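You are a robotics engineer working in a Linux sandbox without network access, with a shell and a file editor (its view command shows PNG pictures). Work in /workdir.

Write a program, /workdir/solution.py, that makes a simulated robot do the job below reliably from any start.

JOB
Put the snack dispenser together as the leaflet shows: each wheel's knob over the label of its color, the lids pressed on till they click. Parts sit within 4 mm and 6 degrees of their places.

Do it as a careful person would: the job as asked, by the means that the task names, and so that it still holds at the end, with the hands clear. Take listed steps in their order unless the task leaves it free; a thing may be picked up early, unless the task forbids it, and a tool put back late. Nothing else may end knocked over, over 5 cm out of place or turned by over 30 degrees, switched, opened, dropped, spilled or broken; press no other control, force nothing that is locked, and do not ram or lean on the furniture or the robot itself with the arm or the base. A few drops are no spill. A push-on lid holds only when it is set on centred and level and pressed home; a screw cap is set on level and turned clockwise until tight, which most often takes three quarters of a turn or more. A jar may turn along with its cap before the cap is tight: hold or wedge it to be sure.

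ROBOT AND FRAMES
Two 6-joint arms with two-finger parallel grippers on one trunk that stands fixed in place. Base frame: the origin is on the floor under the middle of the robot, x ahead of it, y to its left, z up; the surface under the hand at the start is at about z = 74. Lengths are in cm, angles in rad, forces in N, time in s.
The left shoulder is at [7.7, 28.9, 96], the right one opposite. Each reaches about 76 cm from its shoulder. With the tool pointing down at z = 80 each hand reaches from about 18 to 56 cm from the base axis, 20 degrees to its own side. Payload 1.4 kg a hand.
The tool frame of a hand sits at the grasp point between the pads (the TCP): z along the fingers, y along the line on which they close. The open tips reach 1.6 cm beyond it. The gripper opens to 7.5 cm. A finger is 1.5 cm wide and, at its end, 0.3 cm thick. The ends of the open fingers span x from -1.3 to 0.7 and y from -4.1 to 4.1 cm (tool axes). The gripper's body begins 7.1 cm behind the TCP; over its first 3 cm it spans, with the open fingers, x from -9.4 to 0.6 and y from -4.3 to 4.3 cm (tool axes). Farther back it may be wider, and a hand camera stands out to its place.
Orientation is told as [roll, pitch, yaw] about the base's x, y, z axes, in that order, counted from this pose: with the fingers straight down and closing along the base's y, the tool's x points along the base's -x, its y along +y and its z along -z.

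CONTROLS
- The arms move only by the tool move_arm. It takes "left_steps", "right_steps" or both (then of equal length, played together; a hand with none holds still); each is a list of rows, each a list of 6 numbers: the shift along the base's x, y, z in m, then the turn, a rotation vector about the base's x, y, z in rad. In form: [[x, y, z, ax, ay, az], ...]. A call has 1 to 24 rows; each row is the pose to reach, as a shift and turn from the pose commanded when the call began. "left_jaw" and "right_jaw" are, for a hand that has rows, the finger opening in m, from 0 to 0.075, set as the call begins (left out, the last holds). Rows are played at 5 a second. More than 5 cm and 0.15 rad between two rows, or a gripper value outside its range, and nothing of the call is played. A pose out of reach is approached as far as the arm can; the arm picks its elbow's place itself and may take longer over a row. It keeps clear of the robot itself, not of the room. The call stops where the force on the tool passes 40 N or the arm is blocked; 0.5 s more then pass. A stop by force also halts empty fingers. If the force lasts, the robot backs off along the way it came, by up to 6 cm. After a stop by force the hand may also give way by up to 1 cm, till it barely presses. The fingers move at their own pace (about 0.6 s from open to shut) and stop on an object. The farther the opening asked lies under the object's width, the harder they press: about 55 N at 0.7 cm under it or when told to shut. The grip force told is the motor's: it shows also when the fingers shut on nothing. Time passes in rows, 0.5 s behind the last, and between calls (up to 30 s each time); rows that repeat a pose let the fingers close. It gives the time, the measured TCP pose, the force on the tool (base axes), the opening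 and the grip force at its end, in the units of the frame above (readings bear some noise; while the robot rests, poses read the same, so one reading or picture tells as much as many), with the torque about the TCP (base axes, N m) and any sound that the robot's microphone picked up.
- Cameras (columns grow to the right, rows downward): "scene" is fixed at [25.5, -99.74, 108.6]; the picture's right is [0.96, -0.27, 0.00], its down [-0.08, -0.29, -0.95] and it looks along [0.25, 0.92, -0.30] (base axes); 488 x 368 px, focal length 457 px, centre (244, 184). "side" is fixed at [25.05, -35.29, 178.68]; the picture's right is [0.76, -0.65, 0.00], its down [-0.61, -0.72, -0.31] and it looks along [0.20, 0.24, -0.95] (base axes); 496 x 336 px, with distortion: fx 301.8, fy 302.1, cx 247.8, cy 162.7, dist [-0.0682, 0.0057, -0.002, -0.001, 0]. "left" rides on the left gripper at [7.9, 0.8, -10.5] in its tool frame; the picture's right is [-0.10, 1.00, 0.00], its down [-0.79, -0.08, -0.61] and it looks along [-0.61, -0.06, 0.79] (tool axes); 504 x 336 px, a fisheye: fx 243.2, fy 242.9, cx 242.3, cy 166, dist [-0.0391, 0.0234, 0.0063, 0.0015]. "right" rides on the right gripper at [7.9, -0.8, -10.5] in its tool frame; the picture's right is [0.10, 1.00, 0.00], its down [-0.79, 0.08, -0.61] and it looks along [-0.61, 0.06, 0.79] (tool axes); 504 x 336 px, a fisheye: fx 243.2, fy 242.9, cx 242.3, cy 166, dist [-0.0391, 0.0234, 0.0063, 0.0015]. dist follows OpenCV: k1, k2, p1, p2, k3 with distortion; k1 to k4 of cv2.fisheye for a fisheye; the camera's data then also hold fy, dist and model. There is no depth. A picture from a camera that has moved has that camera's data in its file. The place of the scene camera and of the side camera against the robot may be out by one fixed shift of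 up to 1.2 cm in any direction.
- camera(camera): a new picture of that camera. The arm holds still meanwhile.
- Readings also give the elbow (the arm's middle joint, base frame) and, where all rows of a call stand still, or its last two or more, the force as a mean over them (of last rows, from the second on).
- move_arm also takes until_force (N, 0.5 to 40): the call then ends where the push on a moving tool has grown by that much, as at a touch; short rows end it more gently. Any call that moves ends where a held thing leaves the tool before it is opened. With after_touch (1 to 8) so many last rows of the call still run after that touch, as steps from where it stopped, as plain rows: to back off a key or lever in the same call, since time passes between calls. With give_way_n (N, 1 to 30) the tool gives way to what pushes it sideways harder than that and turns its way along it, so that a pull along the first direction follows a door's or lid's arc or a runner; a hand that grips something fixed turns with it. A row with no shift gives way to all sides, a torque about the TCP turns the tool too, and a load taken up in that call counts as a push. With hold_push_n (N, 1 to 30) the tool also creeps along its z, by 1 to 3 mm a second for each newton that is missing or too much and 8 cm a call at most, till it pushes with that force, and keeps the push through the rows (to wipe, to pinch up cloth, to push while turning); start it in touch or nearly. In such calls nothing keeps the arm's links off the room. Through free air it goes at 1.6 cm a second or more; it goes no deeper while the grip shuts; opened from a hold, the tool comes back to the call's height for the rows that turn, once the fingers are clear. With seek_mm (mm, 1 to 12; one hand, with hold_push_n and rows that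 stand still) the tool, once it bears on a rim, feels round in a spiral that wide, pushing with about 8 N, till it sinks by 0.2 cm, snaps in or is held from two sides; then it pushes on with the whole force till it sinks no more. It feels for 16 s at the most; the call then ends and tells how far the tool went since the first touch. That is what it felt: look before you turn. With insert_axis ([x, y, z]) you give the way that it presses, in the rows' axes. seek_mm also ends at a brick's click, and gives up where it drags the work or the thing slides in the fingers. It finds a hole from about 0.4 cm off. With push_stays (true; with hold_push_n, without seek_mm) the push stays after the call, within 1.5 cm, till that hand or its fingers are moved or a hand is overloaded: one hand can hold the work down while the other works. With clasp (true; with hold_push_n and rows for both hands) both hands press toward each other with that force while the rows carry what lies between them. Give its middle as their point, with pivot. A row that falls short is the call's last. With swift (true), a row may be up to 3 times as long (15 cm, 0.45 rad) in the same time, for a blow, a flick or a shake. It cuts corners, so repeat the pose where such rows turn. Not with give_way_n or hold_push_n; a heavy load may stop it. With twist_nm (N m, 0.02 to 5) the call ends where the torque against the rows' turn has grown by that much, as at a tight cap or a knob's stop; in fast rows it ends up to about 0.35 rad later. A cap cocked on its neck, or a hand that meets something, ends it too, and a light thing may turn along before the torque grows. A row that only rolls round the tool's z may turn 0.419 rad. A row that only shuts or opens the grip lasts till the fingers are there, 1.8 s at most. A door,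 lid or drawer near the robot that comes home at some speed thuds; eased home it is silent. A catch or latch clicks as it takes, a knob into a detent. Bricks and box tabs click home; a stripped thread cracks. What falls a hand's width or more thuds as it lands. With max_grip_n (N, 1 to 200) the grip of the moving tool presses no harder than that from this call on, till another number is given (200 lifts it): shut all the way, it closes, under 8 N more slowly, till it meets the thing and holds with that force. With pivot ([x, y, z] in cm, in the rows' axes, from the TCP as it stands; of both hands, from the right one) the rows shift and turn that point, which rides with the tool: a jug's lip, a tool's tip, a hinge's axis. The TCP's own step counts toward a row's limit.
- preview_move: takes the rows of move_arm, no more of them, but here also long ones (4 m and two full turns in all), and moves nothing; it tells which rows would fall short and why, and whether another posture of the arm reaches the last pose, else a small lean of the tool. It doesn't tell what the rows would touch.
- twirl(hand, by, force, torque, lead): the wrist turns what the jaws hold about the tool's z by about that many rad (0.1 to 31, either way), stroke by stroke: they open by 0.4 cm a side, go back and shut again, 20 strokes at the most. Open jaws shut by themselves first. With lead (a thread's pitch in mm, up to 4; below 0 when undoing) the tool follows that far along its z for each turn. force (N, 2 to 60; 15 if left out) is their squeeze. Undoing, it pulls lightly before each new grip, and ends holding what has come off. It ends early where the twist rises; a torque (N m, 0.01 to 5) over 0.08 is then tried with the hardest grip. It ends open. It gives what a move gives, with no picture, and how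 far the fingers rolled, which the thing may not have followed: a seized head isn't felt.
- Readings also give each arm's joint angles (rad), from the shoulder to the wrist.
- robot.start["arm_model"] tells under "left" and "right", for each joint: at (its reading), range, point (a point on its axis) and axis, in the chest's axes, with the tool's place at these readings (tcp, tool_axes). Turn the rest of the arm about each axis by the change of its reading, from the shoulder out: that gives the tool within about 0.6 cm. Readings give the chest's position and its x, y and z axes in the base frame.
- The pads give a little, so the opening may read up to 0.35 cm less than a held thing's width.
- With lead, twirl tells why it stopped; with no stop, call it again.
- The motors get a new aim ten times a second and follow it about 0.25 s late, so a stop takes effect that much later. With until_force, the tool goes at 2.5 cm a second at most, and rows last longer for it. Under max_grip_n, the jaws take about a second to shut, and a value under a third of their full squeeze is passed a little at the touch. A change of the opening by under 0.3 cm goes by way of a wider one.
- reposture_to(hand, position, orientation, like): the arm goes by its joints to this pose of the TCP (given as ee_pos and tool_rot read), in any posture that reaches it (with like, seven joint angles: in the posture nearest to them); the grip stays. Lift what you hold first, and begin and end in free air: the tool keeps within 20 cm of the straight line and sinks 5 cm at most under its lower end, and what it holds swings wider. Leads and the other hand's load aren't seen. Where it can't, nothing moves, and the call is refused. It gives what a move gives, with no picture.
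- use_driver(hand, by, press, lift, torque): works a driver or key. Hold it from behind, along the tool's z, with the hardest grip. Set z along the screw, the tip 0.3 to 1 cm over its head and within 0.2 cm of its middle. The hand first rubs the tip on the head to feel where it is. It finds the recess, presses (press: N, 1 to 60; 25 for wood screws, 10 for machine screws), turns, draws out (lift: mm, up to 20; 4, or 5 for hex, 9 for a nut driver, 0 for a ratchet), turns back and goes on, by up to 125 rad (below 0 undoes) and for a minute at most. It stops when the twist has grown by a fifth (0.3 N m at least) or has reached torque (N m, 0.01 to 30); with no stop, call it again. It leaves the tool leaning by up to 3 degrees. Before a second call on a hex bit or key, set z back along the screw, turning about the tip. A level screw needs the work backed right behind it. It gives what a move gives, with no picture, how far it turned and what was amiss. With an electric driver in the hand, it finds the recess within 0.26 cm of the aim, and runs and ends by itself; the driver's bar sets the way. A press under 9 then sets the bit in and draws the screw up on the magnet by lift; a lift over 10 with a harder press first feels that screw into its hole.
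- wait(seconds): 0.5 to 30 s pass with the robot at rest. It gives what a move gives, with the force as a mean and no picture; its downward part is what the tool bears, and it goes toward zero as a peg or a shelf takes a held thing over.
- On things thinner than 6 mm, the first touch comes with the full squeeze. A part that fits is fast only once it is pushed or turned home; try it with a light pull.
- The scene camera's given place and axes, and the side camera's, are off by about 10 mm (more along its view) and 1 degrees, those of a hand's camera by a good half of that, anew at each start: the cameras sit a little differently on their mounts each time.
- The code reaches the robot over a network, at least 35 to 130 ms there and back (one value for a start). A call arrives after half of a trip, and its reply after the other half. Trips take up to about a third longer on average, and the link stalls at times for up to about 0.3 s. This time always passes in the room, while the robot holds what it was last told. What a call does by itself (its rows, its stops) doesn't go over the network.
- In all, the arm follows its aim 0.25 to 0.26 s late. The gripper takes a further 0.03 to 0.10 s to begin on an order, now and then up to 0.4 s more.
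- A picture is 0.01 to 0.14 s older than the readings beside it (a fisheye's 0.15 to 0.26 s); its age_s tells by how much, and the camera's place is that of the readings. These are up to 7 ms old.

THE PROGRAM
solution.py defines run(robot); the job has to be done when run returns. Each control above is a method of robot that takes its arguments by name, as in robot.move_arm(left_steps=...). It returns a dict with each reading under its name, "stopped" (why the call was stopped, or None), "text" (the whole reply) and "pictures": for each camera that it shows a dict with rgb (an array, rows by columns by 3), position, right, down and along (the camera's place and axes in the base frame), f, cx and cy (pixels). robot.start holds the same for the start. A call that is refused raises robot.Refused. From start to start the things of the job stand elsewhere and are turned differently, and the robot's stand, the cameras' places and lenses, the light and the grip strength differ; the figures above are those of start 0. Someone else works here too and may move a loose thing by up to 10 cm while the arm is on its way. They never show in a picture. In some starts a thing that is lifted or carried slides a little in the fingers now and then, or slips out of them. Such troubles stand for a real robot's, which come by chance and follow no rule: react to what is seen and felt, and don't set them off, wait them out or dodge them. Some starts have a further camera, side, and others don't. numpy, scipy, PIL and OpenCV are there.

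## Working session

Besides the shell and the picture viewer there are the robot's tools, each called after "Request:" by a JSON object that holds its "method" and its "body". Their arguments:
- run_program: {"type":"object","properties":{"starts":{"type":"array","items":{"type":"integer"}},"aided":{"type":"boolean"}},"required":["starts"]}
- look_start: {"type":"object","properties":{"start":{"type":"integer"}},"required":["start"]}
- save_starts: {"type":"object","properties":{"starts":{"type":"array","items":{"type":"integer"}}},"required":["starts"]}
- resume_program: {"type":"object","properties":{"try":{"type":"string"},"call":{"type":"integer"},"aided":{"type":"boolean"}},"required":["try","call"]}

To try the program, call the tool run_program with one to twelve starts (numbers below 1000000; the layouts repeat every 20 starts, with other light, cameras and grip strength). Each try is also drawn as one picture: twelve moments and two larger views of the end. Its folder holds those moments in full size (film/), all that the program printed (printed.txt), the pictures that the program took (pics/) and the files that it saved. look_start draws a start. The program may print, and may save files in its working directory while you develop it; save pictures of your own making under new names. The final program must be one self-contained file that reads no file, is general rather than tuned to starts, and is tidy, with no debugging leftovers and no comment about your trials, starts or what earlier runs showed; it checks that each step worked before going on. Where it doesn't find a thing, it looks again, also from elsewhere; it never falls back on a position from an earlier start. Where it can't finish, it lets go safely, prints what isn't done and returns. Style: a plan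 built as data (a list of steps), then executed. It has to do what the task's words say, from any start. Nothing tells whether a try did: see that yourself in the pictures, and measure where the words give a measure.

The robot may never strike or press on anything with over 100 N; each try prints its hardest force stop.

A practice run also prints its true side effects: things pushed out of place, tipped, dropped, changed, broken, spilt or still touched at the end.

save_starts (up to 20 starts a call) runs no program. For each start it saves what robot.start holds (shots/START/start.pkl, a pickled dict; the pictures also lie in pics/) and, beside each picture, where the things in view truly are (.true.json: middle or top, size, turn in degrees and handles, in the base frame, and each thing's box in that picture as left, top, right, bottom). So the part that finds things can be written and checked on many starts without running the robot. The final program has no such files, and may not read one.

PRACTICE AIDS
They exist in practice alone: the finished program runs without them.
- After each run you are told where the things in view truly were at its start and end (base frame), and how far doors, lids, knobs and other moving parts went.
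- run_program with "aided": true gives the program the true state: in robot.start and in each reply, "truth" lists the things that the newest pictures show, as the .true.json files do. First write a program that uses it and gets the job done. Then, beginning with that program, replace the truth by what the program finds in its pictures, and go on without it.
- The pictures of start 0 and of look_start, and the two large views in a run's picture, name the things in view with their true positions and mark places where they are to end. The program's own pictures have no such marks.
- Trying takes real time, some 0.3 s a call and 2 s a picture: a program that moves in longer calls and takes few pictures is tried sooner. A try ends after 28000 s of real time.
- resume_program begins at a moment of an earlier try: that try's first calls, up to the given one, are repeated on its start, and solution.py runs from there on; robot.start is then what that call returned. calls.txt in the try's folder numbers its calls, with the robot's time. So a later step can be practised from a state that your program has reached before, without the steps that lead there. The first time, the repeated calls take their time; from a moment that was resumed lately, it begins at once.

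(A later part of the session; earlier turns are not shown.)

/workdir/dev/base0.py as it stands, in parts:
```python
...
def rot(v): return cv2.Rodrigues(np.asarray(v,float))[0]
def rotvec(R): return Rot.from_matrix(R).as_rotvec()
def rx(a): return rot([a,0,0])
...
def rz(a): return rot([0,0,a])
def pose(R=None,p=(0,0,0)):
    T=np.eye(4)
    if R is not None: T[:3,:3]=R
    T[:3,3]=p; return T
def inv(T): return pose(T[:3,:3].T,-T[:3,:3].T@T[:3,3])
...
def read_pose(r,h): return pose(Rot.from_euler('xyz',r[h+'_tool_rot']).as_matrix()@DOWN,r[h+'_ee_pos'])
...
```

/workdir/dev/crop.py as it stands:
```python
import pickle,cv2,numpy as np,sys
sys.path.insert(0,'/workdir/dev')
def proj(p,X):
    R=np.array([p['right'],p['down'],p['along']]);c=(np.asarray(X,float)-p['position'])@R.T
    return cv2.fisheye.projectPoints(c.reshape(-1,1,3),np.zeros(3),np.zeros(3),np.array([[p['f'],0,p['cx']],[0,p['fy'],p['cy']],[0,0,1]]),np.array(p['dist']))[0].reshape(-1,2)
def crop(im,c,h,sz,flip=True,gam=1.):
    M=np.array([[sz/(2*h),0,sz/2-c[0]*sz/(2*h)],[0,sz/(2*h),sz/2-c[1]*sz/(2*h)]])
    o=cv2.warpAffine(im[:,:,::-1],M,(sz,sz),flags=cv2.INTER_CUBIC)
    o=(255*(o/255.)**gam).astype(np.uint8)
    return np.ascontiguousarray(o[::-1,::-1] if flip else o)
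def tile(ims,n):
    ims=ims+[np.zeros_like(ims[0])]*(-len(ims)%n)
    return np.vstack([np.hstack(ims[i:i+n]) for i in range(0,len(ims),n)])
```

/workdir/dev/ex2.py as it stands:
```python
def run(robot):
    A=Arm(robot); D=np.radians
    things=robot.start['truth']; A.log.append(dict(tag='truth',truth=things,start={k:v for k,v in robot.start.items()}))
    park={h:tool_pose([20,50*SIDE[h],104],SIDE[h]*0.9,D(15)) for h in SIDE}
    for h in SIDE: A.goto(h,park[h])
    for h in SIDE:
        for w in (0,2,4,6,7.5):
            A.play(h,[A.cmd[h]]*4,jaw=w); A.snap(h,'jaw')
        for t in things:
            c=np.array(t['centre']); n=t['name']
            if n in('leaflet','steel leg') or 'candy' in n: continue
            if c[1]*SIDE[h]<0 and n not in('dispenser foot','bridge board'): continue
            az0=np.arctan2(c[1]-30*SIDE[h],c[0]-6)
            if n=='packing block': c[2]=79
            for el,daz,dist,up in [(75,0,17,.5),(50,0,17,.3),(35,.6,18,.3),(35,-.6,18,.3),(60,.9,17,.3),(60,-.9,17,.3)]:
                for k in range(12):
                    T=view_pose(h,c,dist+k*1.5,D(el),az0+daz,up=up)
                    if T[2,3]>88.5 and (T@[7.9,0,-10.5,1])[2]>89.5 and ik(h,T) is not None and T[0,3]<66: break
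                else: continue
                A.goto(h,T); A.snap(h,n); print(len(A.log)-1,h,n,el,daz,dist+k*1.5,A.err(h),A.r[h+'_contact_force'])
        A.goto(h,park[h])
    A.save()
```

View /workdir/v/a.png

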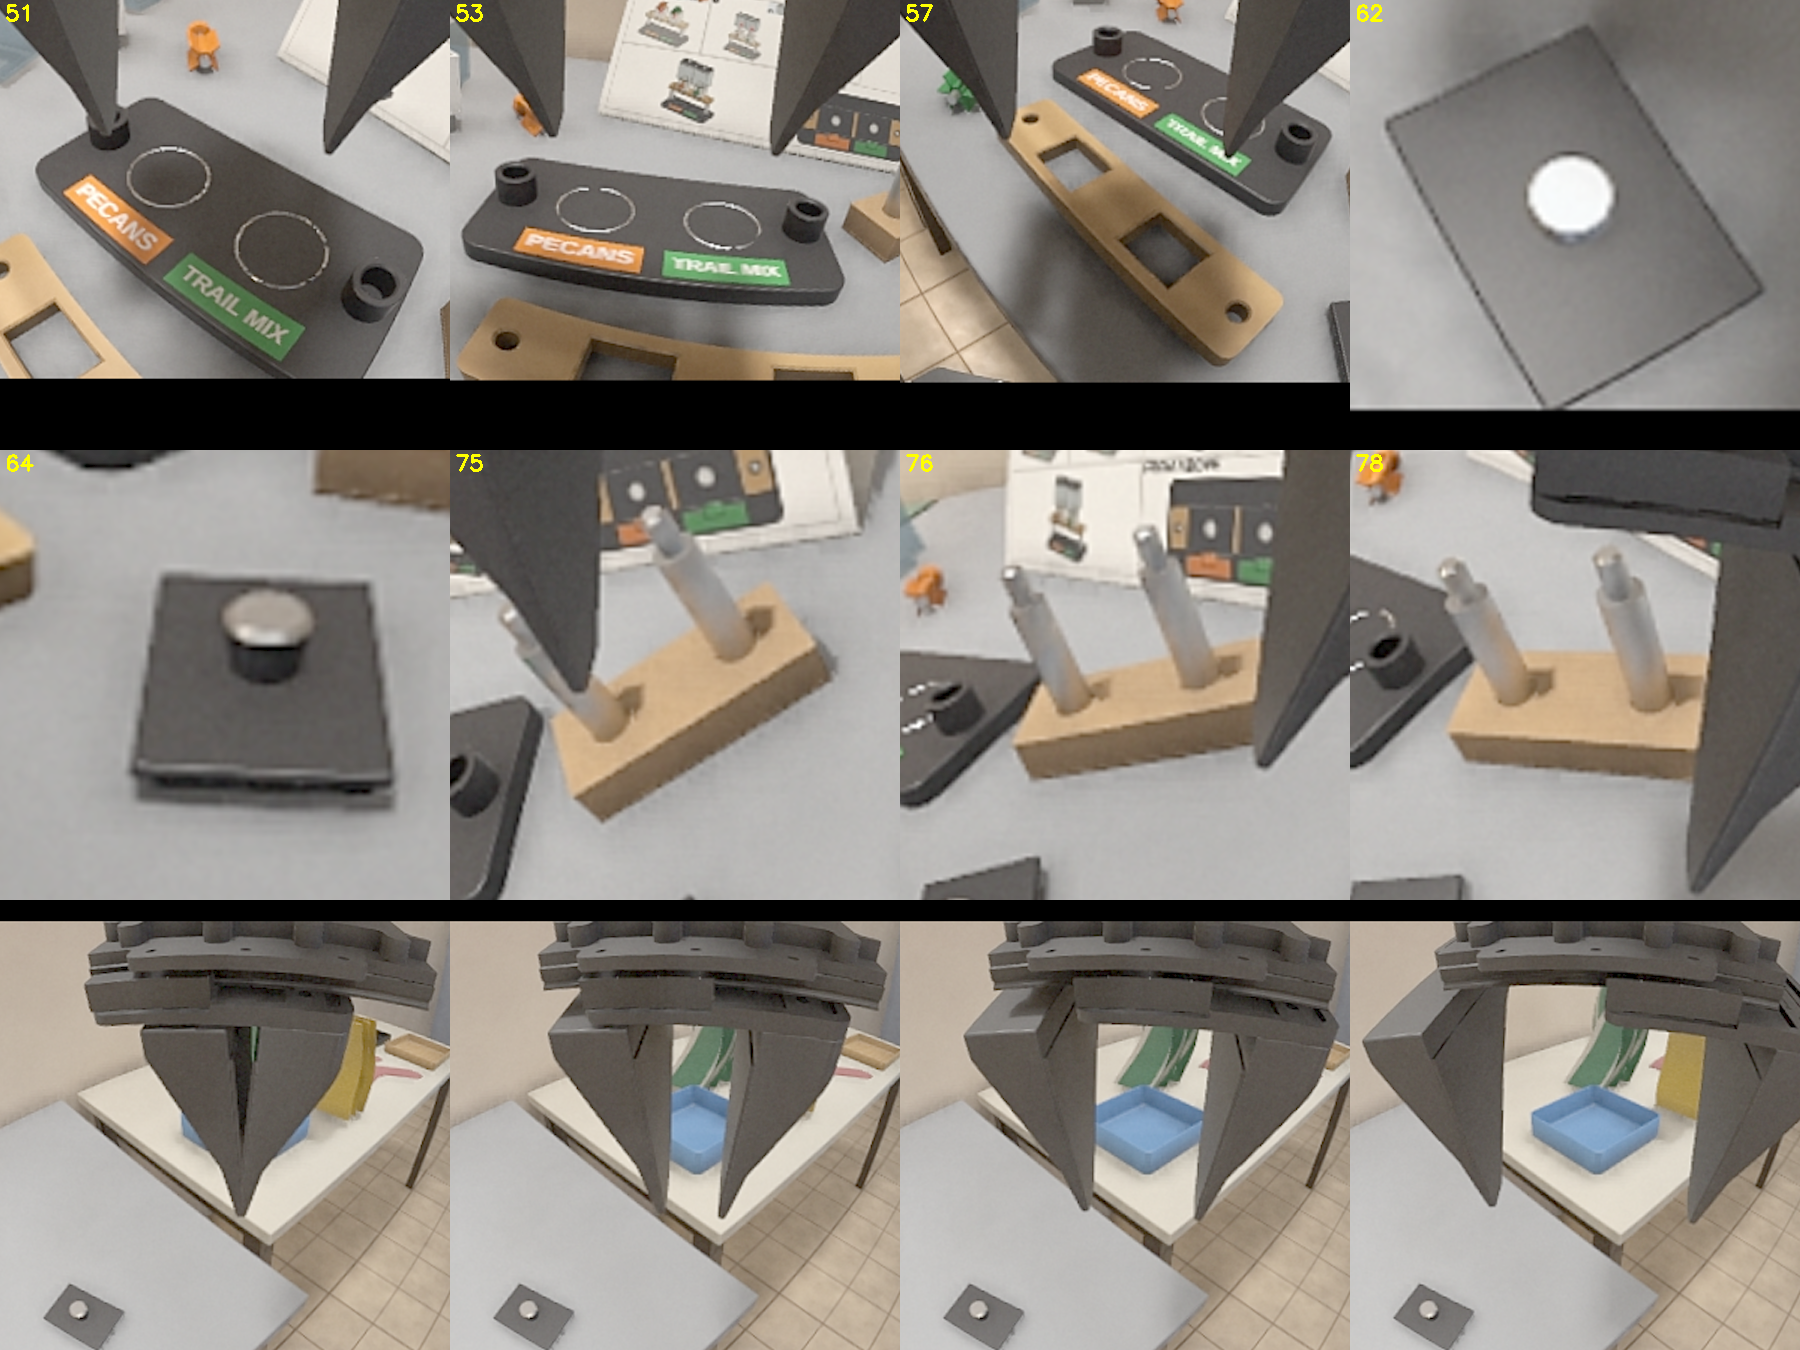

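```bash
cd /workdir/dev && cat > vis0.py <<'E'
exec(open('/workdir/dev/base0.py').read())
from scipy.spatial import ConvexHull
def place(T,X): return X@T[:3,:3].T+T[:3,3]
def flat(x,y,yaw,z=74.): return pose(rz(yaw),(x,y,z))
def unit(v): return v/np.linalg.norm(v,axis=-1,keepdims=True)
class Shape:
    def __init__(s): s.rows=[]; s.solids=[]; s.T=np.eye(4)
    def line(s,a,b,lit=(0,0,0),radius=0.,gap=.35):
        a,b=place(s.T,np.array([a,b],float)); L=np.linalg.norm(b-a); n=max(1,int((L-.3)/gap+.013))
        for t in .5+(np.arange(n)-(n-1)/2)/n*max(L-.3,0)/L: s.rows.append(np.r_[a+t*(b-a),(b-a)/L,s.T[:3,:3]@lit,radius])
    def arc(s,c,r,lit=0,a0=0,a1=2*np.pi,n=None):
        n=n or max(12,int(r*(a1-a0)/.35+.013))
        for a in a0+(np.arange(n)+.5)/n*(a1-a0):
            u=np.array([np.cos(a),np.sin(a),0]); R=s.T[:3,:3]
            s.rows.append(np.r_[place(s.T,c+r*u),R@[-u[1],u[0],0],R@u*lit,0])
    def rect(s,c,hx,hy,lit=0,r=0.):
        c=np.array(c,float)
        for k,(a,b) in enumerate([(hx,hy),(hy,hx)]*2):
            R=rz(k*np.pi/2); s.line(c+R@[a,r-b,0],c+R@[a,b-r,0],R[:,0]*lit)
            if r: s.arc(c+R@[a-r,b-r,0],r,lit,k*np.pi/2,(k+1)*np.pi/2,4)
    def posts(s,hx,hy,z0,z1):
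        for x in (-hx,hx):
            for y in (-hy,hy): s.line((x,y,z0),(x,y,z1))
    def rod(s,x,y,r,z0,z1,solid=True):
        for k in (-r,r): s.line((x,y,z0),(x,y,z1),radius=k)
        if solid: s.hull([(x+r*np.cos(a),y+r*np.sin(a),z) for a in np.arange(8)*np.pi/4 for z in (z0,z1)])
    def hull(s,pts):
        e=ConvexHull(place(s.T,np.array(pts,float))).equations
        s.solids.append(e[np.unique(e.round(4),axis=0,return_index=True)[1]])
    def block(s,x0,x1,y0,y1,z0,z1): s.hull([(x,y,z) for x in(x0,x1) for y in(y0,y1) for z in(z0,z1)])
    def slab(s,hx,hy,r,z0,z1):
        s.hull([(i*(hx-a),j*(hy-b),z) for i in(-1,1) for j in(-1,1) for a,b in((0,r),(r,0)) for z in(z0,z1)])
    def done(s):
        a=np.array(s.rows); s.pts,s.dirs,s.lit,s.radius=a[:,:3],a[:,3:6],a[:,6:9],a[:,9]
        k=max([len(e) for e in s.solids]+[1])
        s.planes=np.array([np.vstack([e]+[e[:1]]*(k-len(e))) for e in s.solids]).reshape(-1,k,4)
        return s
P0=dict(f_h=1.8,f_r=1.8,f_sx=10.5,f_sy=0.,f_R=1.55,f_ri=1.15,f_lx0=.5,f_lx1=8.5,f_ly0=-5.8,f_ly1=-3.2,f_hx=13,f_hy=6.5,f_top=3.8,f_bev=0.1,
 b_hx=12.5,b_hy=2.8,b_r=1.2,b_hr=.7,b_sx=10.5,b_qx=4.5,b_qa=2.,b_qb=2.,b_h=1.6,
 l_r=1.,l_s=8.5,l_pr=.55,l_top=10.3,k_hx=6.5,k_hy=2.8,k_h=2.6,
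 c_hx=2.8,c_hy=2.6,c_t=.3,c_z0=2.2,c_sx=1.9,c_sy=1.9,c_w=.45,c_zs=5.,c_ch=.5,c_top=8.8,
 n_hx=4.2,n_hy=2.9,n_t=.3,n_rim=10.4,n_z0=1.,n_nx=2.3,n_ny=2.1,n_top=11.2,n_bx=4.2,n_by=2.9,n_ix=2.,n_iy=1.8,n_zi=1.3,
 d_hx=4.3,d_hy=3.,d_z0=.6,d_z1=1.,d_r=1.,d_r0=.85,d_top=2.65,d_px=3.9,d_py=2.6,
 w_R=2.1,w_p0=-1.25,w_p1=2.85,w_k0=-3.75,w_k1=-2.45,w_kr=1.3,w_ar=.35,w_t=.12,w_end=3.75)
def build(P):
    g=type('P',(),P); S={}
    s=Shape(); s.slab(g.f_hx,g.f_hy,g.f_r,0,g.f_h); s.rect((0,0,g.f_h),g.f_hx-g.f_bev,g.f_hy-g.f_bev,1,g.f_r); s.rect((0,0,.05),g.f_hx,g.f_hy,1,g.f_r)
    for k in(-1,1):
        c=(k*g.f_sx,g.f_sy,g.f_top); s.rod(c[0],c[1],g.f_R,g.f_h,g.f_top); s.arc(c,g.f_R); s.arc(c,g.f_ri,1); s.arc((c[0],c[1],g.f_h),g.f_R,1)
        s.rect((k*(g.f_lx0+g.f_lx1)/2,(g.f_ly0+g.f_ly1)/2,g.f_h),(g.f_lx1-g.f_lx0)/2,(g.f_ly1-g.f_ly0)/2,-1)
    S['foot']=s.done()
    s=Shape(); s.slab(g.b_hx,g.b_hy,g.b_r,0,g.b_h)
    for z in(0,g.b_h): s.rect((0,0,z),g.b_hx,g.b_hy,0,g.b_r)
    for k in(-1,1): s.arc((k*g.b_sx,0,g.b_h),g.b_hr,1); s.rect((k*g.b_qx,0,g.b_h),g.b_qa,g.b_qb,1)
    S['bridge']=s.done()
    s=Shape(); s.block(-g.k_hx,g.k_hx,-g.k_hy,g.k_hy,0,g.k_h); s.posts(g.k_hx,g.k_hy,0,g.k_h)
    for z in(0,g.k_h): s.rect((0,0,z),g.k_hx,g.k_hy)
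    S['block']=s.done()
    s=Shape(); s.rod(0,0,g.l_r,0,g.l_s); s.rod(0,0,g.l_pr,g.l_s,g.l_top); s.arc((0,0,g.l_s),g.l_r); s.arc((0,0,g.l_top),g.l_pr*.8); s.arc((0,0,0),g.l_r)
    S['leg']=s.done()
    s=Shape(); hx,hy,t,w,top=g.c_hx,g.c_hy,g.c_t,g.c_w,g.c_top
    s.block(-g.c_sx,g.c_sx,-g.c_sy,g.c_sy,0,g.c_z0); s.block(-hx,hx,-hy,hy,g.c_z0,g.c_zs)
    s.posts(g.c_sx,g.c_sy,0,g.c_z0); s.rect((0,0,0),g.c_sx,g.c_sy); s.posts(hx,hy,g.c_z0,top); s.rect((0,0,g.c_z0),hx,hy)
    for i in(-1,1):
        s.block(i*hx,i*(hx-t),-hy,hy,g.c_zs,top)
        s.line((i*hx,-hy,top),(i*hx,hy,top),(-i,0,0)); s.line((i*(hx-t),t-hy,top),(i*(hx-t),hy-t,top),(i,0,0))
        s.line((-w,i*hy,g.c_zs),(w,i*hy,g.c_zs))
        for j in(-1,1):
            s.block(i*w,i*hx,j*hy,j*(hy-t),g.c_zs,top)
            s.line((i*(w+g.c_ch),j*hy,top),(i*hx,j*hy,top),(0,-j,0)); s.line((i*(w+g.c_ch),j*(hy-t),top),(i*(hx-t),j*(hy-t),top),(0,j,0))
            s.line((i*w,j*hy,g.c_zs),(i*w,j*hy,top-g.c_ch*1.5)); s.line((i*w,j*(hy-t),g.c_zs),(i*w,j*(hy-t),top-g.c_ch*1.5))
    S['chute']=s.done()
    s=Shape(); hx,hy,t,top=g.n_hx,g.n_hy,g.n_t,g.n_top
    for i in(-1,1): s.block(i*hx,i*(hx-t),-hy,hy,g.n_rim,top); s.block(-hx,hx,i*hy,i*(hy-t),g.n_rim,top)
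    s.rect((0,0,top),hx,hy,-1); s.rect((0,0,top),hx-t,hy-t,1); s.rect((0,0,g.n_rim),hx,hy); s.rect((0,0,g.n_rim),hx-t,hy-t)
    s.posts(g.n_bx,g.n_by,g.n_z0,g.n_rim); s.rect((0,0,g.n_z0),g.n_bx,g.n_by); s.rect((0,0,0),g.n_nx,g.n_ny); s.rect((0,0,g.n_zi),g.n_ix,g.n_iy)
    S['canister']=s.done()
    s=Shape(); s.block(-g.d_hx,g.d_hx,-g.d_hy,g.d_hy,g.d_z0,g.d_z1); s.block(-g.d_px,g.d_px,-g.d_py,g.d_py,0,g.d_z0)
    s.rect((0,0,g.d_z1),g.d_hx,g.d_hy,1); s.rect((0,0,g.d_z0),g.d_hx,g.d_hy,1); s.rect((0,0,0),g.d_px,g.d_py,1); s.rod(0,0,g.d_r0,g.d_z1,g.d_top-.3); s.arc((0,0,g.d_top),g.d_r,-1); s.arc((0,0,g.d_z1),g.d_r0,1)
    S['lid']=s.done()
    for name,n in(('green',6),('orange',4)):
        s=Shape(); s.T=pose(rx(-np.pi/2))
        s.rod(0,0,g.w_kr,g.w_k0,g.w_k1); s.arc((0,0,g.w_k0),g.w_kr); s.arc((0,0,g.w_k1),g.w_kr)
        s.rod(0,0,g.w_ar,g.w_k1,g.w_p0); s.rod(0,0,g.w_ar,g.w_p1,g.w_end); s.arc((0,0,g.w_end),g.w_ar)
        for k in range(n):
            s.T=pose(rx(-np.pi/2)@rz(np.pi/2+np.pi/n+2*np.pi*k/n)); s.block(0,g.w_R,-g.w_t,g.w_t,g.w_p0,g.w_p1)
            for y in(-g.w_t,g.w_t): s.line((g.w_R,y,g.w_p0),(g.w_R,y,g.w_p1))
            for z in(g.w_p0,g.w_p1): s.line((.7,0,z),(g.w_R,0,z))
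        S[name]=s.done()
    return S
def hand_shape(w):
    s=Shape(); s.line((0,0,0),(0,0,1))
    for k in(-1,1):
        s.hull([(x,k*(w/2+y),z) for x,y,z in[(.9,-.2,2),(-.8,-.2,2),(.9,.7,2),(-.8,.7,2),(1,-.2,-7),(1,3.4,-7),(-7,-.2,-7),(-7,3.4,-7),(1,3.4,-5)]])
    s.block(-9.5,1.5,-6,6,-14,-6.3)
    return s.done()
class View:
    def __init__(s,pic):
        s.T=pose(Rot.from_matrix(np.array([pic['right'],pic['down'],pic['along']]).T).as_matrix(),pic['position']); s.read=s.T.copy()
        s.f=np.array([pic['f'],pic['fy']]); s.c=np.array([pic['cx'],pic['cy']]); s.k=np.array(pic['dist']); s.rgb=pic['rgb']
        im=np.log(cv2.GaussianBlur(s.rgb.astype(np.float32),(0,0),.6)+60)
        L=im.mean(2); im=np.dstack([L,1.2*(im[...,0]-im[...,2]),1.2*(im[...,1]-L)*1.5])
        s.gx,s.gy=[cv2.Scharr(im,-1,a,b,scale=1/32) for a,b in((1,0),(0,1))]
    def pix(s,X):
        c=(X-s.T[:3,3])@s.T[:3,:3]; r=np.hypot(c[...,0],c[...,1])+1e-9; t=np.minimum(np.arctan2(r,c[...,2]),1.5); q=t*t; k=s.k
        return c[...,:2]*(t*(1+q*(k[0]+q*(k[1]+q*(k[2]+q*k[3]))))/r)[...,None]*s.f+s.c
    def inside(s,uv,m=3): return (uv>m).all(-1)&(uv<np.array(s.rgb.shape[1::-1])-1-m).all(-1)&(np.linalg.norm(uv-s.c,axis=-1)<262)
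def hidden(X,eye,bodies):
    out=np.zeros(len(X),bool)
    for sh,T in bodies:
        if not len(sh.planes): continue
        Ti=inv(T); x=place(Ti,X); d=place(Ti,eye)-x
        num=-(sh.planes[...,:3]@x.T+sh.planes[...,3:]+.03); den=sh.planes[...,:3]@d.T; den[abs(den)<1e-9]=1e-9
        t=num/den; out|=(np.maximum(np.where(den<0,t,-9).max(1),0)<np.minimum(np.where(den>0,t,9).min(1),1)).any(0)
    return out
def outline(sh,T,eye):
    X=place(T,sh.pts); D=sh.dirs@T[:3,:3].T
    return X+unit(np.cross(D,X-eye)+1e-9)*sh.radius[:,None],D
def samples(v,sh,T,bodies):
    eye=v.T[:3,3]; X,D=outline(sh,T,eye); uv=v.pix(X); ok=v.inside(uv)&(np.linalg.norm(np.cross(D,unit(X-eye)),axis=1)>.3)
    idx=np.flatnonzero(ok); idx=idx[~hidden(X[idx],eye,bodies)]; X,D,uv=X[idx],D[idx],uv[idx]
    t=unit(v.pix(X+.01*D)-uv); n=np.c_[-t[:,1],t[:,0]]
    g=np.stack([((v.pix(X+.01*e)-uv)*n).sum(1)/.01 for e in np.eye(3)],1)
    return dict(idx=idx,X=X,uv=uv,n=n,g=g,lit=np.sign(((sh.lit[idx]@T[:3,:3].T)*g).sum(1)))
def peaks(v,m,R):
    s=np.arange(-R-.5,R+.6,.5); uv,n=m['uv'],m['n']; t=np.c_[n[:,1],-n[:,0]]; gx=gy=0
    for o in(-1.3,0,1.3):
        q=((uv+o*t)[:,None]+s[:,None]*n[:,None]).astype(np.float32)
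        gx=gx+cv2.remap(v.gx,q,None,cv2.INTER_CUBIC)/3; gy=gy+cv2.remap(v.gy,q,None,cv2.INTER_CUBIC)/3
    a=gx*n[:,0,None,None]+gy*n[:,1,None,None]; b=gx*t[:,0,None,None]+gy*t[:,1,None,None]
    G=np.linalg.norm(a,axis=2); B=np.linalg.norm(b,axis=2)[:,1:-1]; l,c,r=G[:,:-2],G[:,1:-1],G[:,2:]
    w=((c>l)&(c>=r))*c*c/(c*c+.015**2)*np.exp(-(B/(c+1e-6)/.45)**2)
    w*=np.where(a[:,1:-1,0]*m['lit'][:,None]<-.5*c,.15,1)
    return s[1:-1]+.25*np.clip((l-r)/np.minimum(l-2*c+r,-1e-9),-1,1),w
def match(pos,w,d,sig):
    p=w*np.exp(-.5*((pos-d[:,None])/sig)**2); tot=p.sum(1)
    return (p*pos).sum(1)/(tot+1e-9),tot/(tot+.15)
def twist(T,d): return pose(rot(d[3:])@T[:3,:3],T[:3,3]+d[:3])
def gap(A,B): return np.r_[A[:3,3]-B[:3,3],rotvec(A[:3,:3]@B[:3,:3].T)]
def draw(v,bodies,occl=(),z=3):
    o=cv2.resize((255*(v.rgb[:,:,::-1]/255.)**.7).astype(np.uint8),None,fx=z,fy=z,interpolation=cv2.INTER_CUBIC)
    for sh,T in bodies:
        m=samples(v,sh,T,list(bodies)+list(occl))
        if not len(m['uv']): continue
        pos,w=peaks(v,m,3); _,q=match(pos,w,np.zeros(len(pos)),.8)
        for p,k in zip(m['uv'],q): cv2.circle(o,tuple(int(x) for x in ((p+.5)*z-.5)*16),16,(0,255,0) if k>.5 else (0,0,255),-1,cv2.LINE_AA,4)
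    return o
NAMES={'dispenser foot':'foot','bridge board':'bridge','steel leg':'leg','chute':'chute','orange paddle wheel':'orange','green paddle wheel':'green','clear canister':'canister','canister lid':'lid','packing block':'block'}
def true_world(things):
    W=[]
    for t in things:
        if t['name'] not in NAMES: continue
        n=NAMES[t['name']]; z={'leg':74.4,'green':75.88,'orange':75.58}.get(n,74.)
        W.append([n,flat(t['centre'][0],t['centre'][1],np.radians(t['yaw']),z)])
    return W
def edge_maps(v,blur):
    E=[]
    for k in range(8):
        c,s=np.cos(k*np.pi/8),np.sin(k*np.pi/8); a=((v.gx*c+v.gy*s)**2).sum(2); b=((v.gy*c-v.gx*s)**2).sum(2)
        e=np.maximum(a-3*b,0)/(a+.025**2); e=cv2.GaussianBlur(e,(0,0),blur); E.append(e-cv2.blur(e,(21,21)))
    return np.pad(np.array(E),((0,0),(64,64),(64,64)))
def coarse(v,bodies,occl,R=36):
    E=edge_maps(v,2.); T0=v.T.copy(); best=(-9,)
    ms=[samples(v,sh,T,list(bodies)+list(occl)) for sh,T in bodies]; X=np.vstack([m['X'] for m in ms])[::2]; n=np.vstack([m['n'] for m in ms])[::2]
    k=np.round(np.arctan2(n[:,1],n[:,0])/np.pi*8).astype(int)%8
    cands=[]
    for st,rng,cen in((.015,6,None),):
        g=np.arange(-rng,rng+1)*st
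        for a in g:
            for b in g:
                for c in g[2:-2:2]:
                    v.T=T0@pose(rot([a,b,c])); uv=np.clip(np.round(v.pix(X)).astype(int)+64,0,[E.shape[2]-1,E.shape[1]-1])
                    cands.append((E[k,uv[:,1],uv[:,0]].mean(),a,b,c))
    cands.sort(reverse=True); v.T=T0@pose(rot(cands[0][1:])); return cands[0]
def fit_cam(v,bodies,occl,plan=((8,4,2),(4,2,1),(3,1,.7))):
    for R,s0,s1 in plan:
        ms=[samples(v,sh,T,list(bodies)+list(occl)) for sh,T in bodies]; m={k:np.concatenate([a[k] for a in ms]) for k in ms[0]}
        pos,w=peaks(v,m,R); J=-np.c_[m['g'],np.cross(m['X']-v.T[:3,3],m['g'])]; d=np.zeros(6); I=np.diag(1/np.array([2,2,2,.1,.1,.1])**2)
        for sig in np.geomspace(s0,s1,8):
            e,q=match(pos,w,J@d,sig); d=np.linalg.solve((J.T*q)@J+I,(J.T*q)@e-I@gap(v.T,v.read))
        v.T=twist(v.T,d)
    return (q>.5).mean(),np.sqrt((q*(e-J@d)**2).sum()/q.sum()),len(q)
E
cat > t1.py <<'E'
exec(open('/workdir/dev/vis0.py').read())
S=build(P0)
L=pickle.load(open('../runs/004_start5/log.pkl','rb')); W=true_world(L[0]['truth']); B=[(S[n],T) for n,T in W]
ims=[]
for i in (18,38,53,76):
    l=L[i]; v=View(l['pic']); h=l['cam']; H=[(hand_shape(7.5),read_pose(l['r'],h))]
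    t0=time.time(); c=coarse(v,B,H); H=[(H[0][0],v.T@inv(v.read)@H[0][1])]; t1=time.time(); r=fit_cam(v,B,H); print(i,np.array(c),r,gap(v.T,v.read)*[1,1,1,57,57,57],t1-t0,time.time()-t1)
    ims.append(draw(v,B,H,2)[::-1,::-1][120:,50:-50])
cv2.imwrite('../v/a.png',np.vstack([np.hstack(ims[:2]),np.hstack(ims[2:])]))
E
python3 t1.py
```

```text
18 [0.12 0.01 0.01 0.06] (np.float64(0.7725245316681534), np.float64(0.6184920467561487), 1121) [-0.38  0.44 -0.02  3.43  2.1  -2.18] 0.2251145839691162 0.09972381591796875
38 [0.15 0.03 0.01 0.06] (np.float64(0.6505681818181818), np.float64(0.6872094107729472), 1760) [ 0.86  1.04  0.32  3.73 -0.12 -2.99] 0.19316434860229492 0.0983285903930664
53 [ 0.14  0.01 -0.03 -0.06] (np.float64(0.6953500801710315), np.float64(0.6439770719887791), 1871) [ 0.57 -0.58 -0.51 -2.87  0.67  0.56] 0.17342376708984375 0.09714937210083008
76 [0.17 0.   0.03 0.  ] (np.float64(0.6914720260727866), np.float64(0.5540108525231063), 1841) [0.49 0.64 0.08 0.49 1.71 1.02] 0.17266154289245605 0.10311770439147949
```

View /workdir/v/a.png

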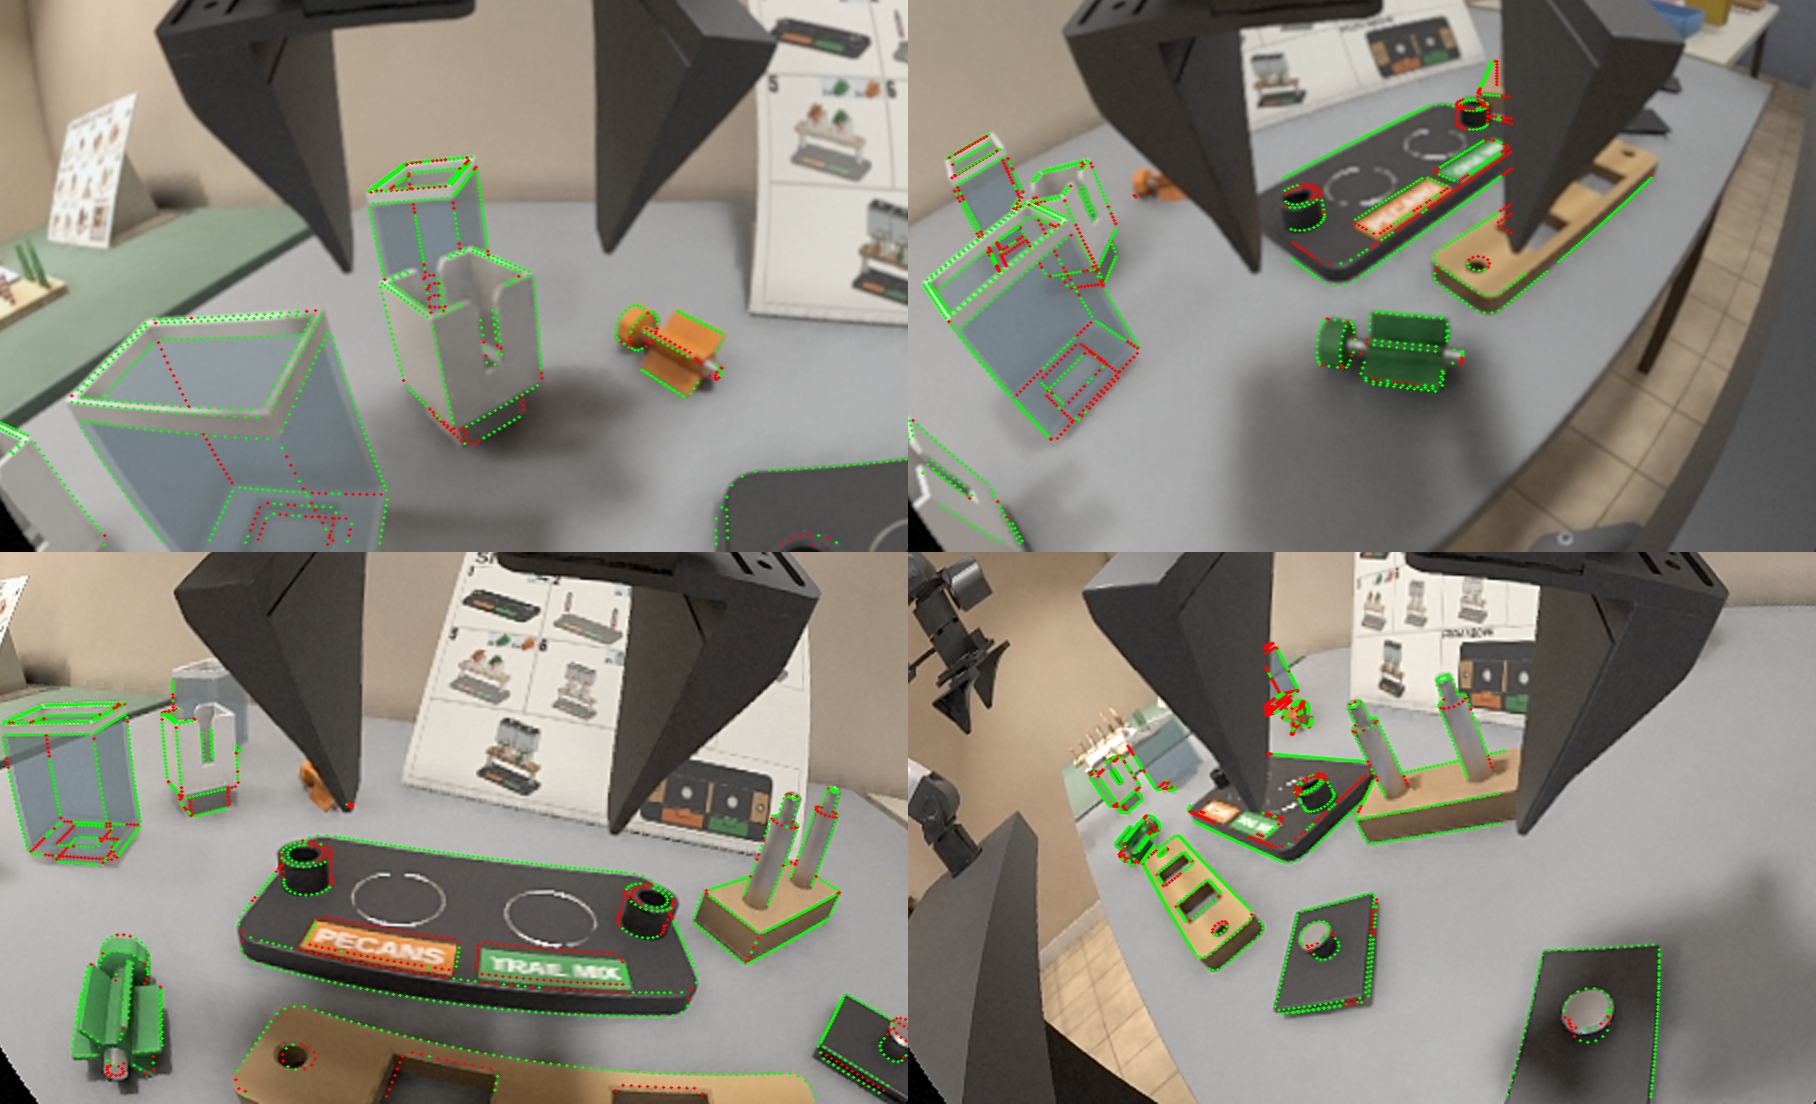

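```bash
cd /workdir/dev && cat > ba.py <<'E'
exec(open('/workdir/dev/vis0.py').read())
import sys,os,scipy.sparse as sp, scipy.sparse.linalg as spl
P=dict(P0); P.update(f_ly0=-5.6,f_ly1=-3.0)
if os.path.exists('P.pkl'): P.update(pickle.load(open('P.pkl','rb')))
S=build(P); runs=sys.argv[1:]; V=[]; Ws=[]; W0=[]
cache=pickle.load(open('cams.pkl','rb')) if os.path.exists('cams.pkl') else {}
for k,run in enumerate(runs):
    L=pickle.load(open(f'../runs/{run}/log.pkl','rb')); W=true_world(L[0]['truth']); W0.append([T.copy() for n,T in W]); W=cache.get((run,'W'),W); Ws.append(W); B=[(S[n],T) for n,T in W]
    for i,l in enumerate(L):
        if i==0 or l['tag']=='jaw': continue
        v=View(l['pic']); h=l['cam']; v.hand=inv(v.read)@read_pose(l['r'],h); v.hs=hand_shape(7.5); v.k_=k; v.id=(run,i); v.h=h
        try:
            if v.id in cache: v.T=cache[v.id]
            else: coarse(v,B,[(v.hs,v.T@v.hand)])
            r=fit_cam(v,B,[(v.hs,v.T@v.hand)])
        except Exception as e: continue
        v.gx=v.gx.astype(np.float16); v.gy=v.gy.astype(np.float16)
        if r[0]>.55 and r[2]>500: V.append(v)
print(len(V),'views')
keys=list(P); no=sum(len(W) for W in Ws); off=np.cumsum([0]+[len(W) for W in Ws]); NP=len(keys)+2; N=NP+6*no
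for it,(R,sig) in enumerate([(5,2),(4,1.5),(3,1),(3,.8),(3,.7),(3,.7)]):
    S=build(P); dS={}
    for j,k in enumerate(keys):
        Q=dict(P); Q[k]+=1e-5; S2=build(Q)
        for n in S:
            if S2[n].pts.shape==S[n].pts.shape and (abs(S2[n].pts-S[n].pts).max()>1e-9 or abs(S2[n].radius-S[n].radius).max()>1e-9): dS.setdefault(n,[]).append((j,S2[n]))
    A=np.zeros((N,N)); b=np.zeros(N); back=[]; st=[]
    for v in V:
        W=Ws[v.k_]; B=[(S[n],T) for n,T in W]+[(v.hs,v.T@v.hand)]; Js=[];Jc=[];E=[];Q=[]
        v.gx=v.gx.astype(np.float32); v.gy=v.gy.astype(np.float32)
        for o,(n,T) in enumerate(W):
            m=samples(v,S[n],T,B)
            if len(m['uv'])<5: continue
            pos,w=peaks(v,m,R); e,q=match(pos,w,np.zeros(len(pos)),sig); q=q*np.minimum(1,(22/np.linalg.norm(m['X']-v.T[:3,3],axis=1))**3)
            J=np.zeros((len(e),N)); J[:,NP+6*(off[v.k_]+o):][:,:6]=np.c_[m['g'],np.cross(m['X']-T[:3,3],m['g'])]
            for j,s2 in dS[n]: J[:,j]=((outline(s2,T,v.T[:3,3])[0][m['idx']]-m['X'])*m['g']).sum(1)/1e-5
            J[:,NP-2+(v.h=='right')]=((m['uv']-v.c)*m['n']).sum(1)
            Js.append(J); Jc.append(-np.c_[m['g'],np.cross(m['X']-v.T[:3,3],m['g'])]); E.append(e); Q.append(q)
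        v.gx=v.gx.astype(np.float16); v.gy=v.gy.astype(np.float16)
        J,Jc,e,q=map(np.concatenate,(Js,Jc,E,Q)); C=np.linalg.inv((Jc.T*q)@Jc+np.eye(6)*.1); X=(J.T*q)@Jc; bc=(Jc.T*q)@e
        A+=(J.T*q)@J-X@C@X.T; b+=(J.T*q)@e-X@C@bc; back.append((C,X,bc)); st.append(((q*e*e).sum(),q.sum()))
    for j,k in enumerate(keys): A[j,j]+=1/.1**2
    A[NP-2,NP-2]+=1e4;A[NP-1,NP-1]+=1e4
    for k,W in enumerate(Ws):
        for o,(n,T) in enumerate(W):
            sg=np.array([.01,.01,.0005,.0001,.0001,.003]); 
            if n in('green','orange'): sg=np.array([.02,.02,.02,.01,.01,.005])
            if n=='leg': sg[3:5]=.003
            s=slice(NP+6*(off[k]+o),NP+6*(off[k]+o)+6); A[s,s]+=np.diag(1/sg**2); b[s]-=gap(T,W0[k][o])/sg**2
    d=np.linalg.solve(A,b)*1.5
    for j,k in enumerate(keys): P[k]=float(P[k]+d[j])
    for k,W in enumerate(Ws):
        for o in range(len(W)): W[o][1]=twist(W[o][1],d[NP+6*(off[k]+o):][:6])
    for v,(C,X,bc) in zip(V,back): v.T=twist(v.T,C@(bc*1.5-X.T@d)); v.f=v.f*(1+d[NP-2+(v.h=='right')])
    st=np.sum(st,0); print(it,np.sqrt(st[0]/st[1]),st[1],d[NP-2:NP]*100,[v.f[0] for v in (V[0],V[-1])])
print({k:round(P[k],2) for k in keys})
pickle.dump(P,open('P.pkl','wb'))
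for v in V: cache[v.id]=v.T
for k,run in enumerate(runs): cache[(run,'W')]=Ws[k]
pickle.dump(cache,open('cams.pkl','wb'))
E
time python3 ba.py 004_start5 004_start10; time python3 ba.py 004_start5 004_start10 | tail -2
```

```text
113 views
0 0.9242952612114494 38188.671149957445 [ 0.1  -0.03] [np.float64(243.44064776219355), np.float64(243.1376412762066)]
1 0.6842098798805415 38426.06050875905 [-0.04 -0.04] [np.float64(243.3416225103351), np.float64(243.02864231048088)]
2 0.5348081313800798 37459.01217894865 [-0.02 -0.01] [np.float64(243.28571792740098), np.float64(243.0151458987861)]
3 0.48546403172767716 36265.814477953456 [-0.    0.03] [np.float64(243.2851122153666), np.float64(243.09559335226413)]
4 0.45862451552356925 35526.414609672756 [-0.01  0.  ] [np.float64(243.2592148212838), np.float64(243.10105524116798)]
5 0.45511213077762497 35594.68235176578 [ 0. -0.] [np.float64(243.26165474275095), np.float64(243.09631222978533)]
{'f_h': 1.58, 'f_r': 1.59, 'f_sx': 10.8, 'f_sy': 0.02, 'f_R': 1.54, 'f_ri': 1.0, 'f_lx0': 0.62, 'f_lx1': 8.78, 'f_ly0': -5.32, 'f_ly1': -3.49, 'f_hx': 12.93, 'f_hy': 6.42, 'f_top': 3.6, 'f_bev': 0.06, 'b_hx': 12.51, 'b_hy': 2.83, 'b_r': 0.96, 'b_hr': 0.58, 'b_sx': 10.81, 'b_qx': 4.7, 'b_qa': 2.22, 'b_qb': 1.82, 'b_h': 1.41, 'l_r': 0.97, 'l_s': 8.36, 'l_pr': 0.58, 'l_top': 10.29, 'k_hx': 6.49, 'k_hy': 2.8, 'k_h': 2.45, 'c_hx': 2.81, 'c_hy': 2.61, 'c_t': 0.34, 'c_z0': 2.31, 'c_sx': 2.21, 'c_sy': 1.83, 'c_w': 0.55, 'c_zs': 4.54, 'c_ch': 0.5, 'c_top': 8.74, 'n_hx': 4.25, 'n_hy': 2.94, 'n_t': 0.36, 'n_rim': 10.38, 'n_z0': 1.23, 'n_nx': 2.44, 'n_ny': 2.18, 'n_top': 11.14, 'n_bx': 4.19, 'n_by': 2.9, 'n_ix': 2.16, 'n_iy': 1.95, 'n_zi': 1.43, 'd_hx': 4.33, 'd_hy': 3.02, 'd_z0': 0.44, 'd_z1': 0.76, 'd_r': 1.06, 'd_r0': 0.81, 'd_top': 2.32, 'd_px': 4.0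, 'd_py': 2.63, 'w_R': 2.09, 'w_p0': -1.2, 'w_p1': 2.92, 'w_k0': -3.65, 'w_k1': -2.39, 'w_kr': 1.29, 'w_ar': 0.39, 'w_t': 0.01, 'w_end': 3.83}
5 0.4529951129687935 36270.4838744703 [-0. -0.] [np.float64(243.3253821647102), np.float64(243.06469366231624)]
{'f_h': 1.58, 'f_r': 1.58, 'f_sx': 10.8, 'f_sy': 0.02, 'f_R': 1.54, 'f_ri': 1.0, 'f_lx0': 0.62, 'f_lx1': 8.78, 'f_ly0': -5.32, 'f_ly1': -3.49, 'f_hx': 12.94, 'f_hy': 6.41, 'f_top': 3.6, 'f_bev': 0.07, 'b_hx': 12.51, 'b_hy': 2.83, 'b_r': 0.96, 'b_hr': 0.58, 'b_sx': 10.8, 'b_qx': 4.7, 'b_qa': 2.22, 'b_qb': 1.82, 'b_h': 1.41, 'l_r': 0.97, 'l_s': 8.36, 'l_pr': 0.58, 'l_top': 10.31, 'k_hx': 6.49, 'k_hy': 2.8, 'k_h': 2.44, 'c_hx': 2.81, 'c_hy': 2.61, 'c_t': 0.34, 'c_z0': 2.31, 'c_sx': 2.21, 'c_sy': 1.83, 'c_w': 0.55, 'c_zs': 4.53, 'c_ch': 0.5, 'c_top': 8.73, 'n_hx': 4.25, 'n_hy': 2.94, 'n_t': 0.36, 'n_rim': 10.38, 'n_z0': 1.23, 'n_nx': 2.44, 'n_ny': 2.23, 'n_top': 11.14, 'n_bx': 4.19, 'n_by': 2.9, 'n_ix': 2.16, 'n_iy': 1.95, 'n_zi': 1.43, 'd_hx': 4.33, 'd_hy': 3.03, 'd_z0': 0.44, 'd_z1': 0.75, 'd_r': 1.07, 'd_r0': 0.81, 'd_top': 2.32, 'd_px': 3.99, 'd_py': 2.64, 'w_R': 2.08, 'w_p0': -1.2, 'w_p1': 2.92, 'w_k0': -3.64, 'w_k1': -2.39, 'w_kr': 1.29, 'w_ar': 0.44, 'w_t': 0.0, 'w_end': 3.81}<string>:173: RuntimeWarning: Mean of empty slice.
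numpy/_core/_methods.py:144: RuntimeWarning: invalid value encountered in scalar divide
  ret = ret.dtype.type(ret / rcount)

real	1m24.603s
user	1m44.613s
sys	0m1.436s
<string>:173: RuntimeWarning: Mean of empty slice.
numpy/_core/_methods.py:144: RuntimeWarning: invalid value encountered in scalar divide
  ret = ret.dtype.type(ret / rcount)

real	0m53.461s
user	1m17.333s
sys	0m0.401s
```

```bash
cd /workdir/dev && python3 - <<'E'
s=open('vis0.py').read()
s=s.replace("""        im=np.log(cv2.GaussianBlur(s.rgb.astype(np.float32),(0,0),.6)+60)
        L=im.mean(2); im=np.dstack([L,1.2*(im[...,0]-im[...,2]),1.2*(im[...,1]-L)*1.5])
        s.gx,s.gy=[cv2.Scharr(im,-1,a,b,scale=1/32) for a,b in((1,0),(0,1))]""",
"""        im=cv2.GaussianBlur(s.rgb.astype(np.float32),(0,0),.5)
        L=im.mean(2); level=cv2.GaussianBlur(L,(0,0),6)[...,None]+50; im=np.dstack([L,1.*(im[...,0]-im[...,2]),1.5*(im[...,1]-L)])
        s.gx,s.gy=[cv2.Scharr(im,-1,a,b,scale=1/32)/level for a,b in((1,0),(0,1))]""")
s=s.replace("s.rect((0,0,.05),g.f_hx,g.f_hy,1,g.f_r)","s.rect((0,0,g.f_z0),g.f_hx,g.f_hy,1,g.f_r)")
s=s.replace("for z in(0,g.b_h): s.rect((0,0,z),g.b_hx,g.b_hy,0,g.b_r)","s.rect((0,0,g.b_z0),g.b_hx,g.b_hy,0,g.b_r); s.rect((0,0,g.b_h),g.b_hx-g.b_bev,g.b_hy-g.b_bev,0,g.b_r)")
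s=s.replace("for z in(0,g.k_h)","for z in(g.k_z0,g.k_h)")
s=s.replace("s.rect((0,0,0),g.c_sx,g.c_sy)","s.rect((0,0,g.c_zb),g.c_sx,g.c_sy)").replace("s.rect((0,0,0),g.n_nx,g.n_ny)","s.rect((0,0,g.n_zb),g.n_nx,g.n_ny)")
s=s.replace("P0=dict(","P0=dict(f_z0=.1,b_z0=.1,b_bev=0.,k_z0=.1,c_zb=0.05,n_zb=0.05,")
open('vis0.py','w').write(s)
s=open('ba.py').read()
s=s.replace("S=build(P); runs","FIX=dict(f_top=3.8,b_h=1.6,k_h=2.6,c_top=8.8,n_top=11.2); P.update(FIX)\nS=build(P); runs").replace("A[j,j]+=1/.1**2","A[j,j]+=1e9 if k in FIX else 1/.1**2")
open('ba.py','w').write(s)
import pickle
P=pickle.load(open('P.pkl','rb'))
for k in 'f_h d_z0 d_z1 d_top'.split(): P[k]+=.17
P['w_t']=.1
pickle.dump(P,open('P.pkl','wb'))
E
python3 ba.py 004_start5 004_start10 2>/dev/null| tail -2
cat > t2.py <<'E'
exec(open('/workdir/dev/vis0.py').read()); exec(open('/workdir/dev/crop.py').read())
P=dict(P0);P.update(pickle.load(open('P.pkl','rb')));S=build(P); C=pickle.load(open('cams.pkl','rb')); run='004_start5'
L=pickle.load(open(f'../runs/{run}/log.pkl','rb')); W=C[(run,'W')]; B=[(S[n],T) for n,T in W]
ims=[]
for i,k,c,h in [(53,0,(10,0,2),40),(51,0,(7,-2,2),50),(56,1,(8,0,1),45),(18,3,(0,0,4.5),55),(33,7,(0,0,4.5),55),(27,5,(0,0,5),70),(64,10,(0,0,1),35),(38,8,(0,0,0),42),(76,2,(0,0,7),35),(22,4,(0,0,0),42),(63,10,(0,0,1),40),(32,7,(0,0,4.5),55)]:
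    l=L[i]; v=View(l['pic']); v.T=C[(run,i)]; o=draw(v,B,[],6); uv=v.pix(place(W[k][1],np.array([c],float)))[0]
    o=crop(o[:,:,::-1],uv*6,h*6,450); ims.append(o)
cv2.imwrite('../v/a.png',tile(ims,4))
E
python3 t2.py
```

```text
5 0.432580024193796 36740.103539743395 [-0.    0.01] [np.float64(243.27220197886737), np.float64(243.20232471660242)]
{'f_z0': 0.17, 'b_z0': 0.06, 'b_bev': -0.04, 'k_z0': 0.13, 'c_zb': 0.01, 'n_zb': 0.08, 'f_h': 1.7, 'f_r': 1.59, 'f_sx': 10.8, 'f_sy': 0.01, 'f_R': 1.55, 'f_ri': 1.02, 'f_lx0': 0.66, 'f_lx1': 8.73, 'f_ly0': -5.28, 'f_ly1': -3.52, 'f_hx': 12.93, 'f_hy': 6.42, 'f_top': 3.8, 'f_bev': 0.04, 'b_hx': 12.45, 'b_hy': 2.78, 'b_r': 0.91, 'b_hr': 0.62, 'b_sx': 10.8, 'b_qx': 4.7, 'b_qa': 2.25, 'b_qb': 1.85, 'b_h': 1.6, 'l_r': 0.98, 'l_s': 8.53, 'l_pr': 0.59, 'l_top': 10.46, 'k_hx': 6.49, 'k_hy': 2.8, 'k_h': 2.6, 'c_hx': 2.81, 'c_hy': 2.61, 'c_t': 0.32, 'c_z0': 2.39, 'c_sx': 2.2, 'c_sy': 1.81, 'c_w': 0.55, 'c_zs': 4.6, 'c_ch': 0.5, 'c_top': 8.8, 'n_hx': 4.24, 'n_hy': 2.93, 'n_t': 0.34, 'n_rim': 10.44, 'n_z0': 1.29, 'n_nx': 2.45, 'n_ny': 2.23, 'n_top': 11.2, 'n_bx': 4.2, 'n_by': 2.9, 'n_ix': 2.17, 'n_iy': 1.96, 'n_zi': 1.49, 'd_hx': 4.33, 'd_hy': 3.02, 'd_z0': 0.64, 'd_z1': 0.97, 'd_r': 1.05, 'd_r0': 0.82, 'd_top': 2.52, 'd_px': 3.84, 'd_py': 2.4, 'w_R': 2.1, 'w_p0': -1.19, 'w_p1': 2.93, 'w_k0': -3.67, 'w_k1': -2.4, 'w_kr': 1.31, 'w_ar': 0.33, 'w_t': 0.0, 'w_end': 3.85}
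```

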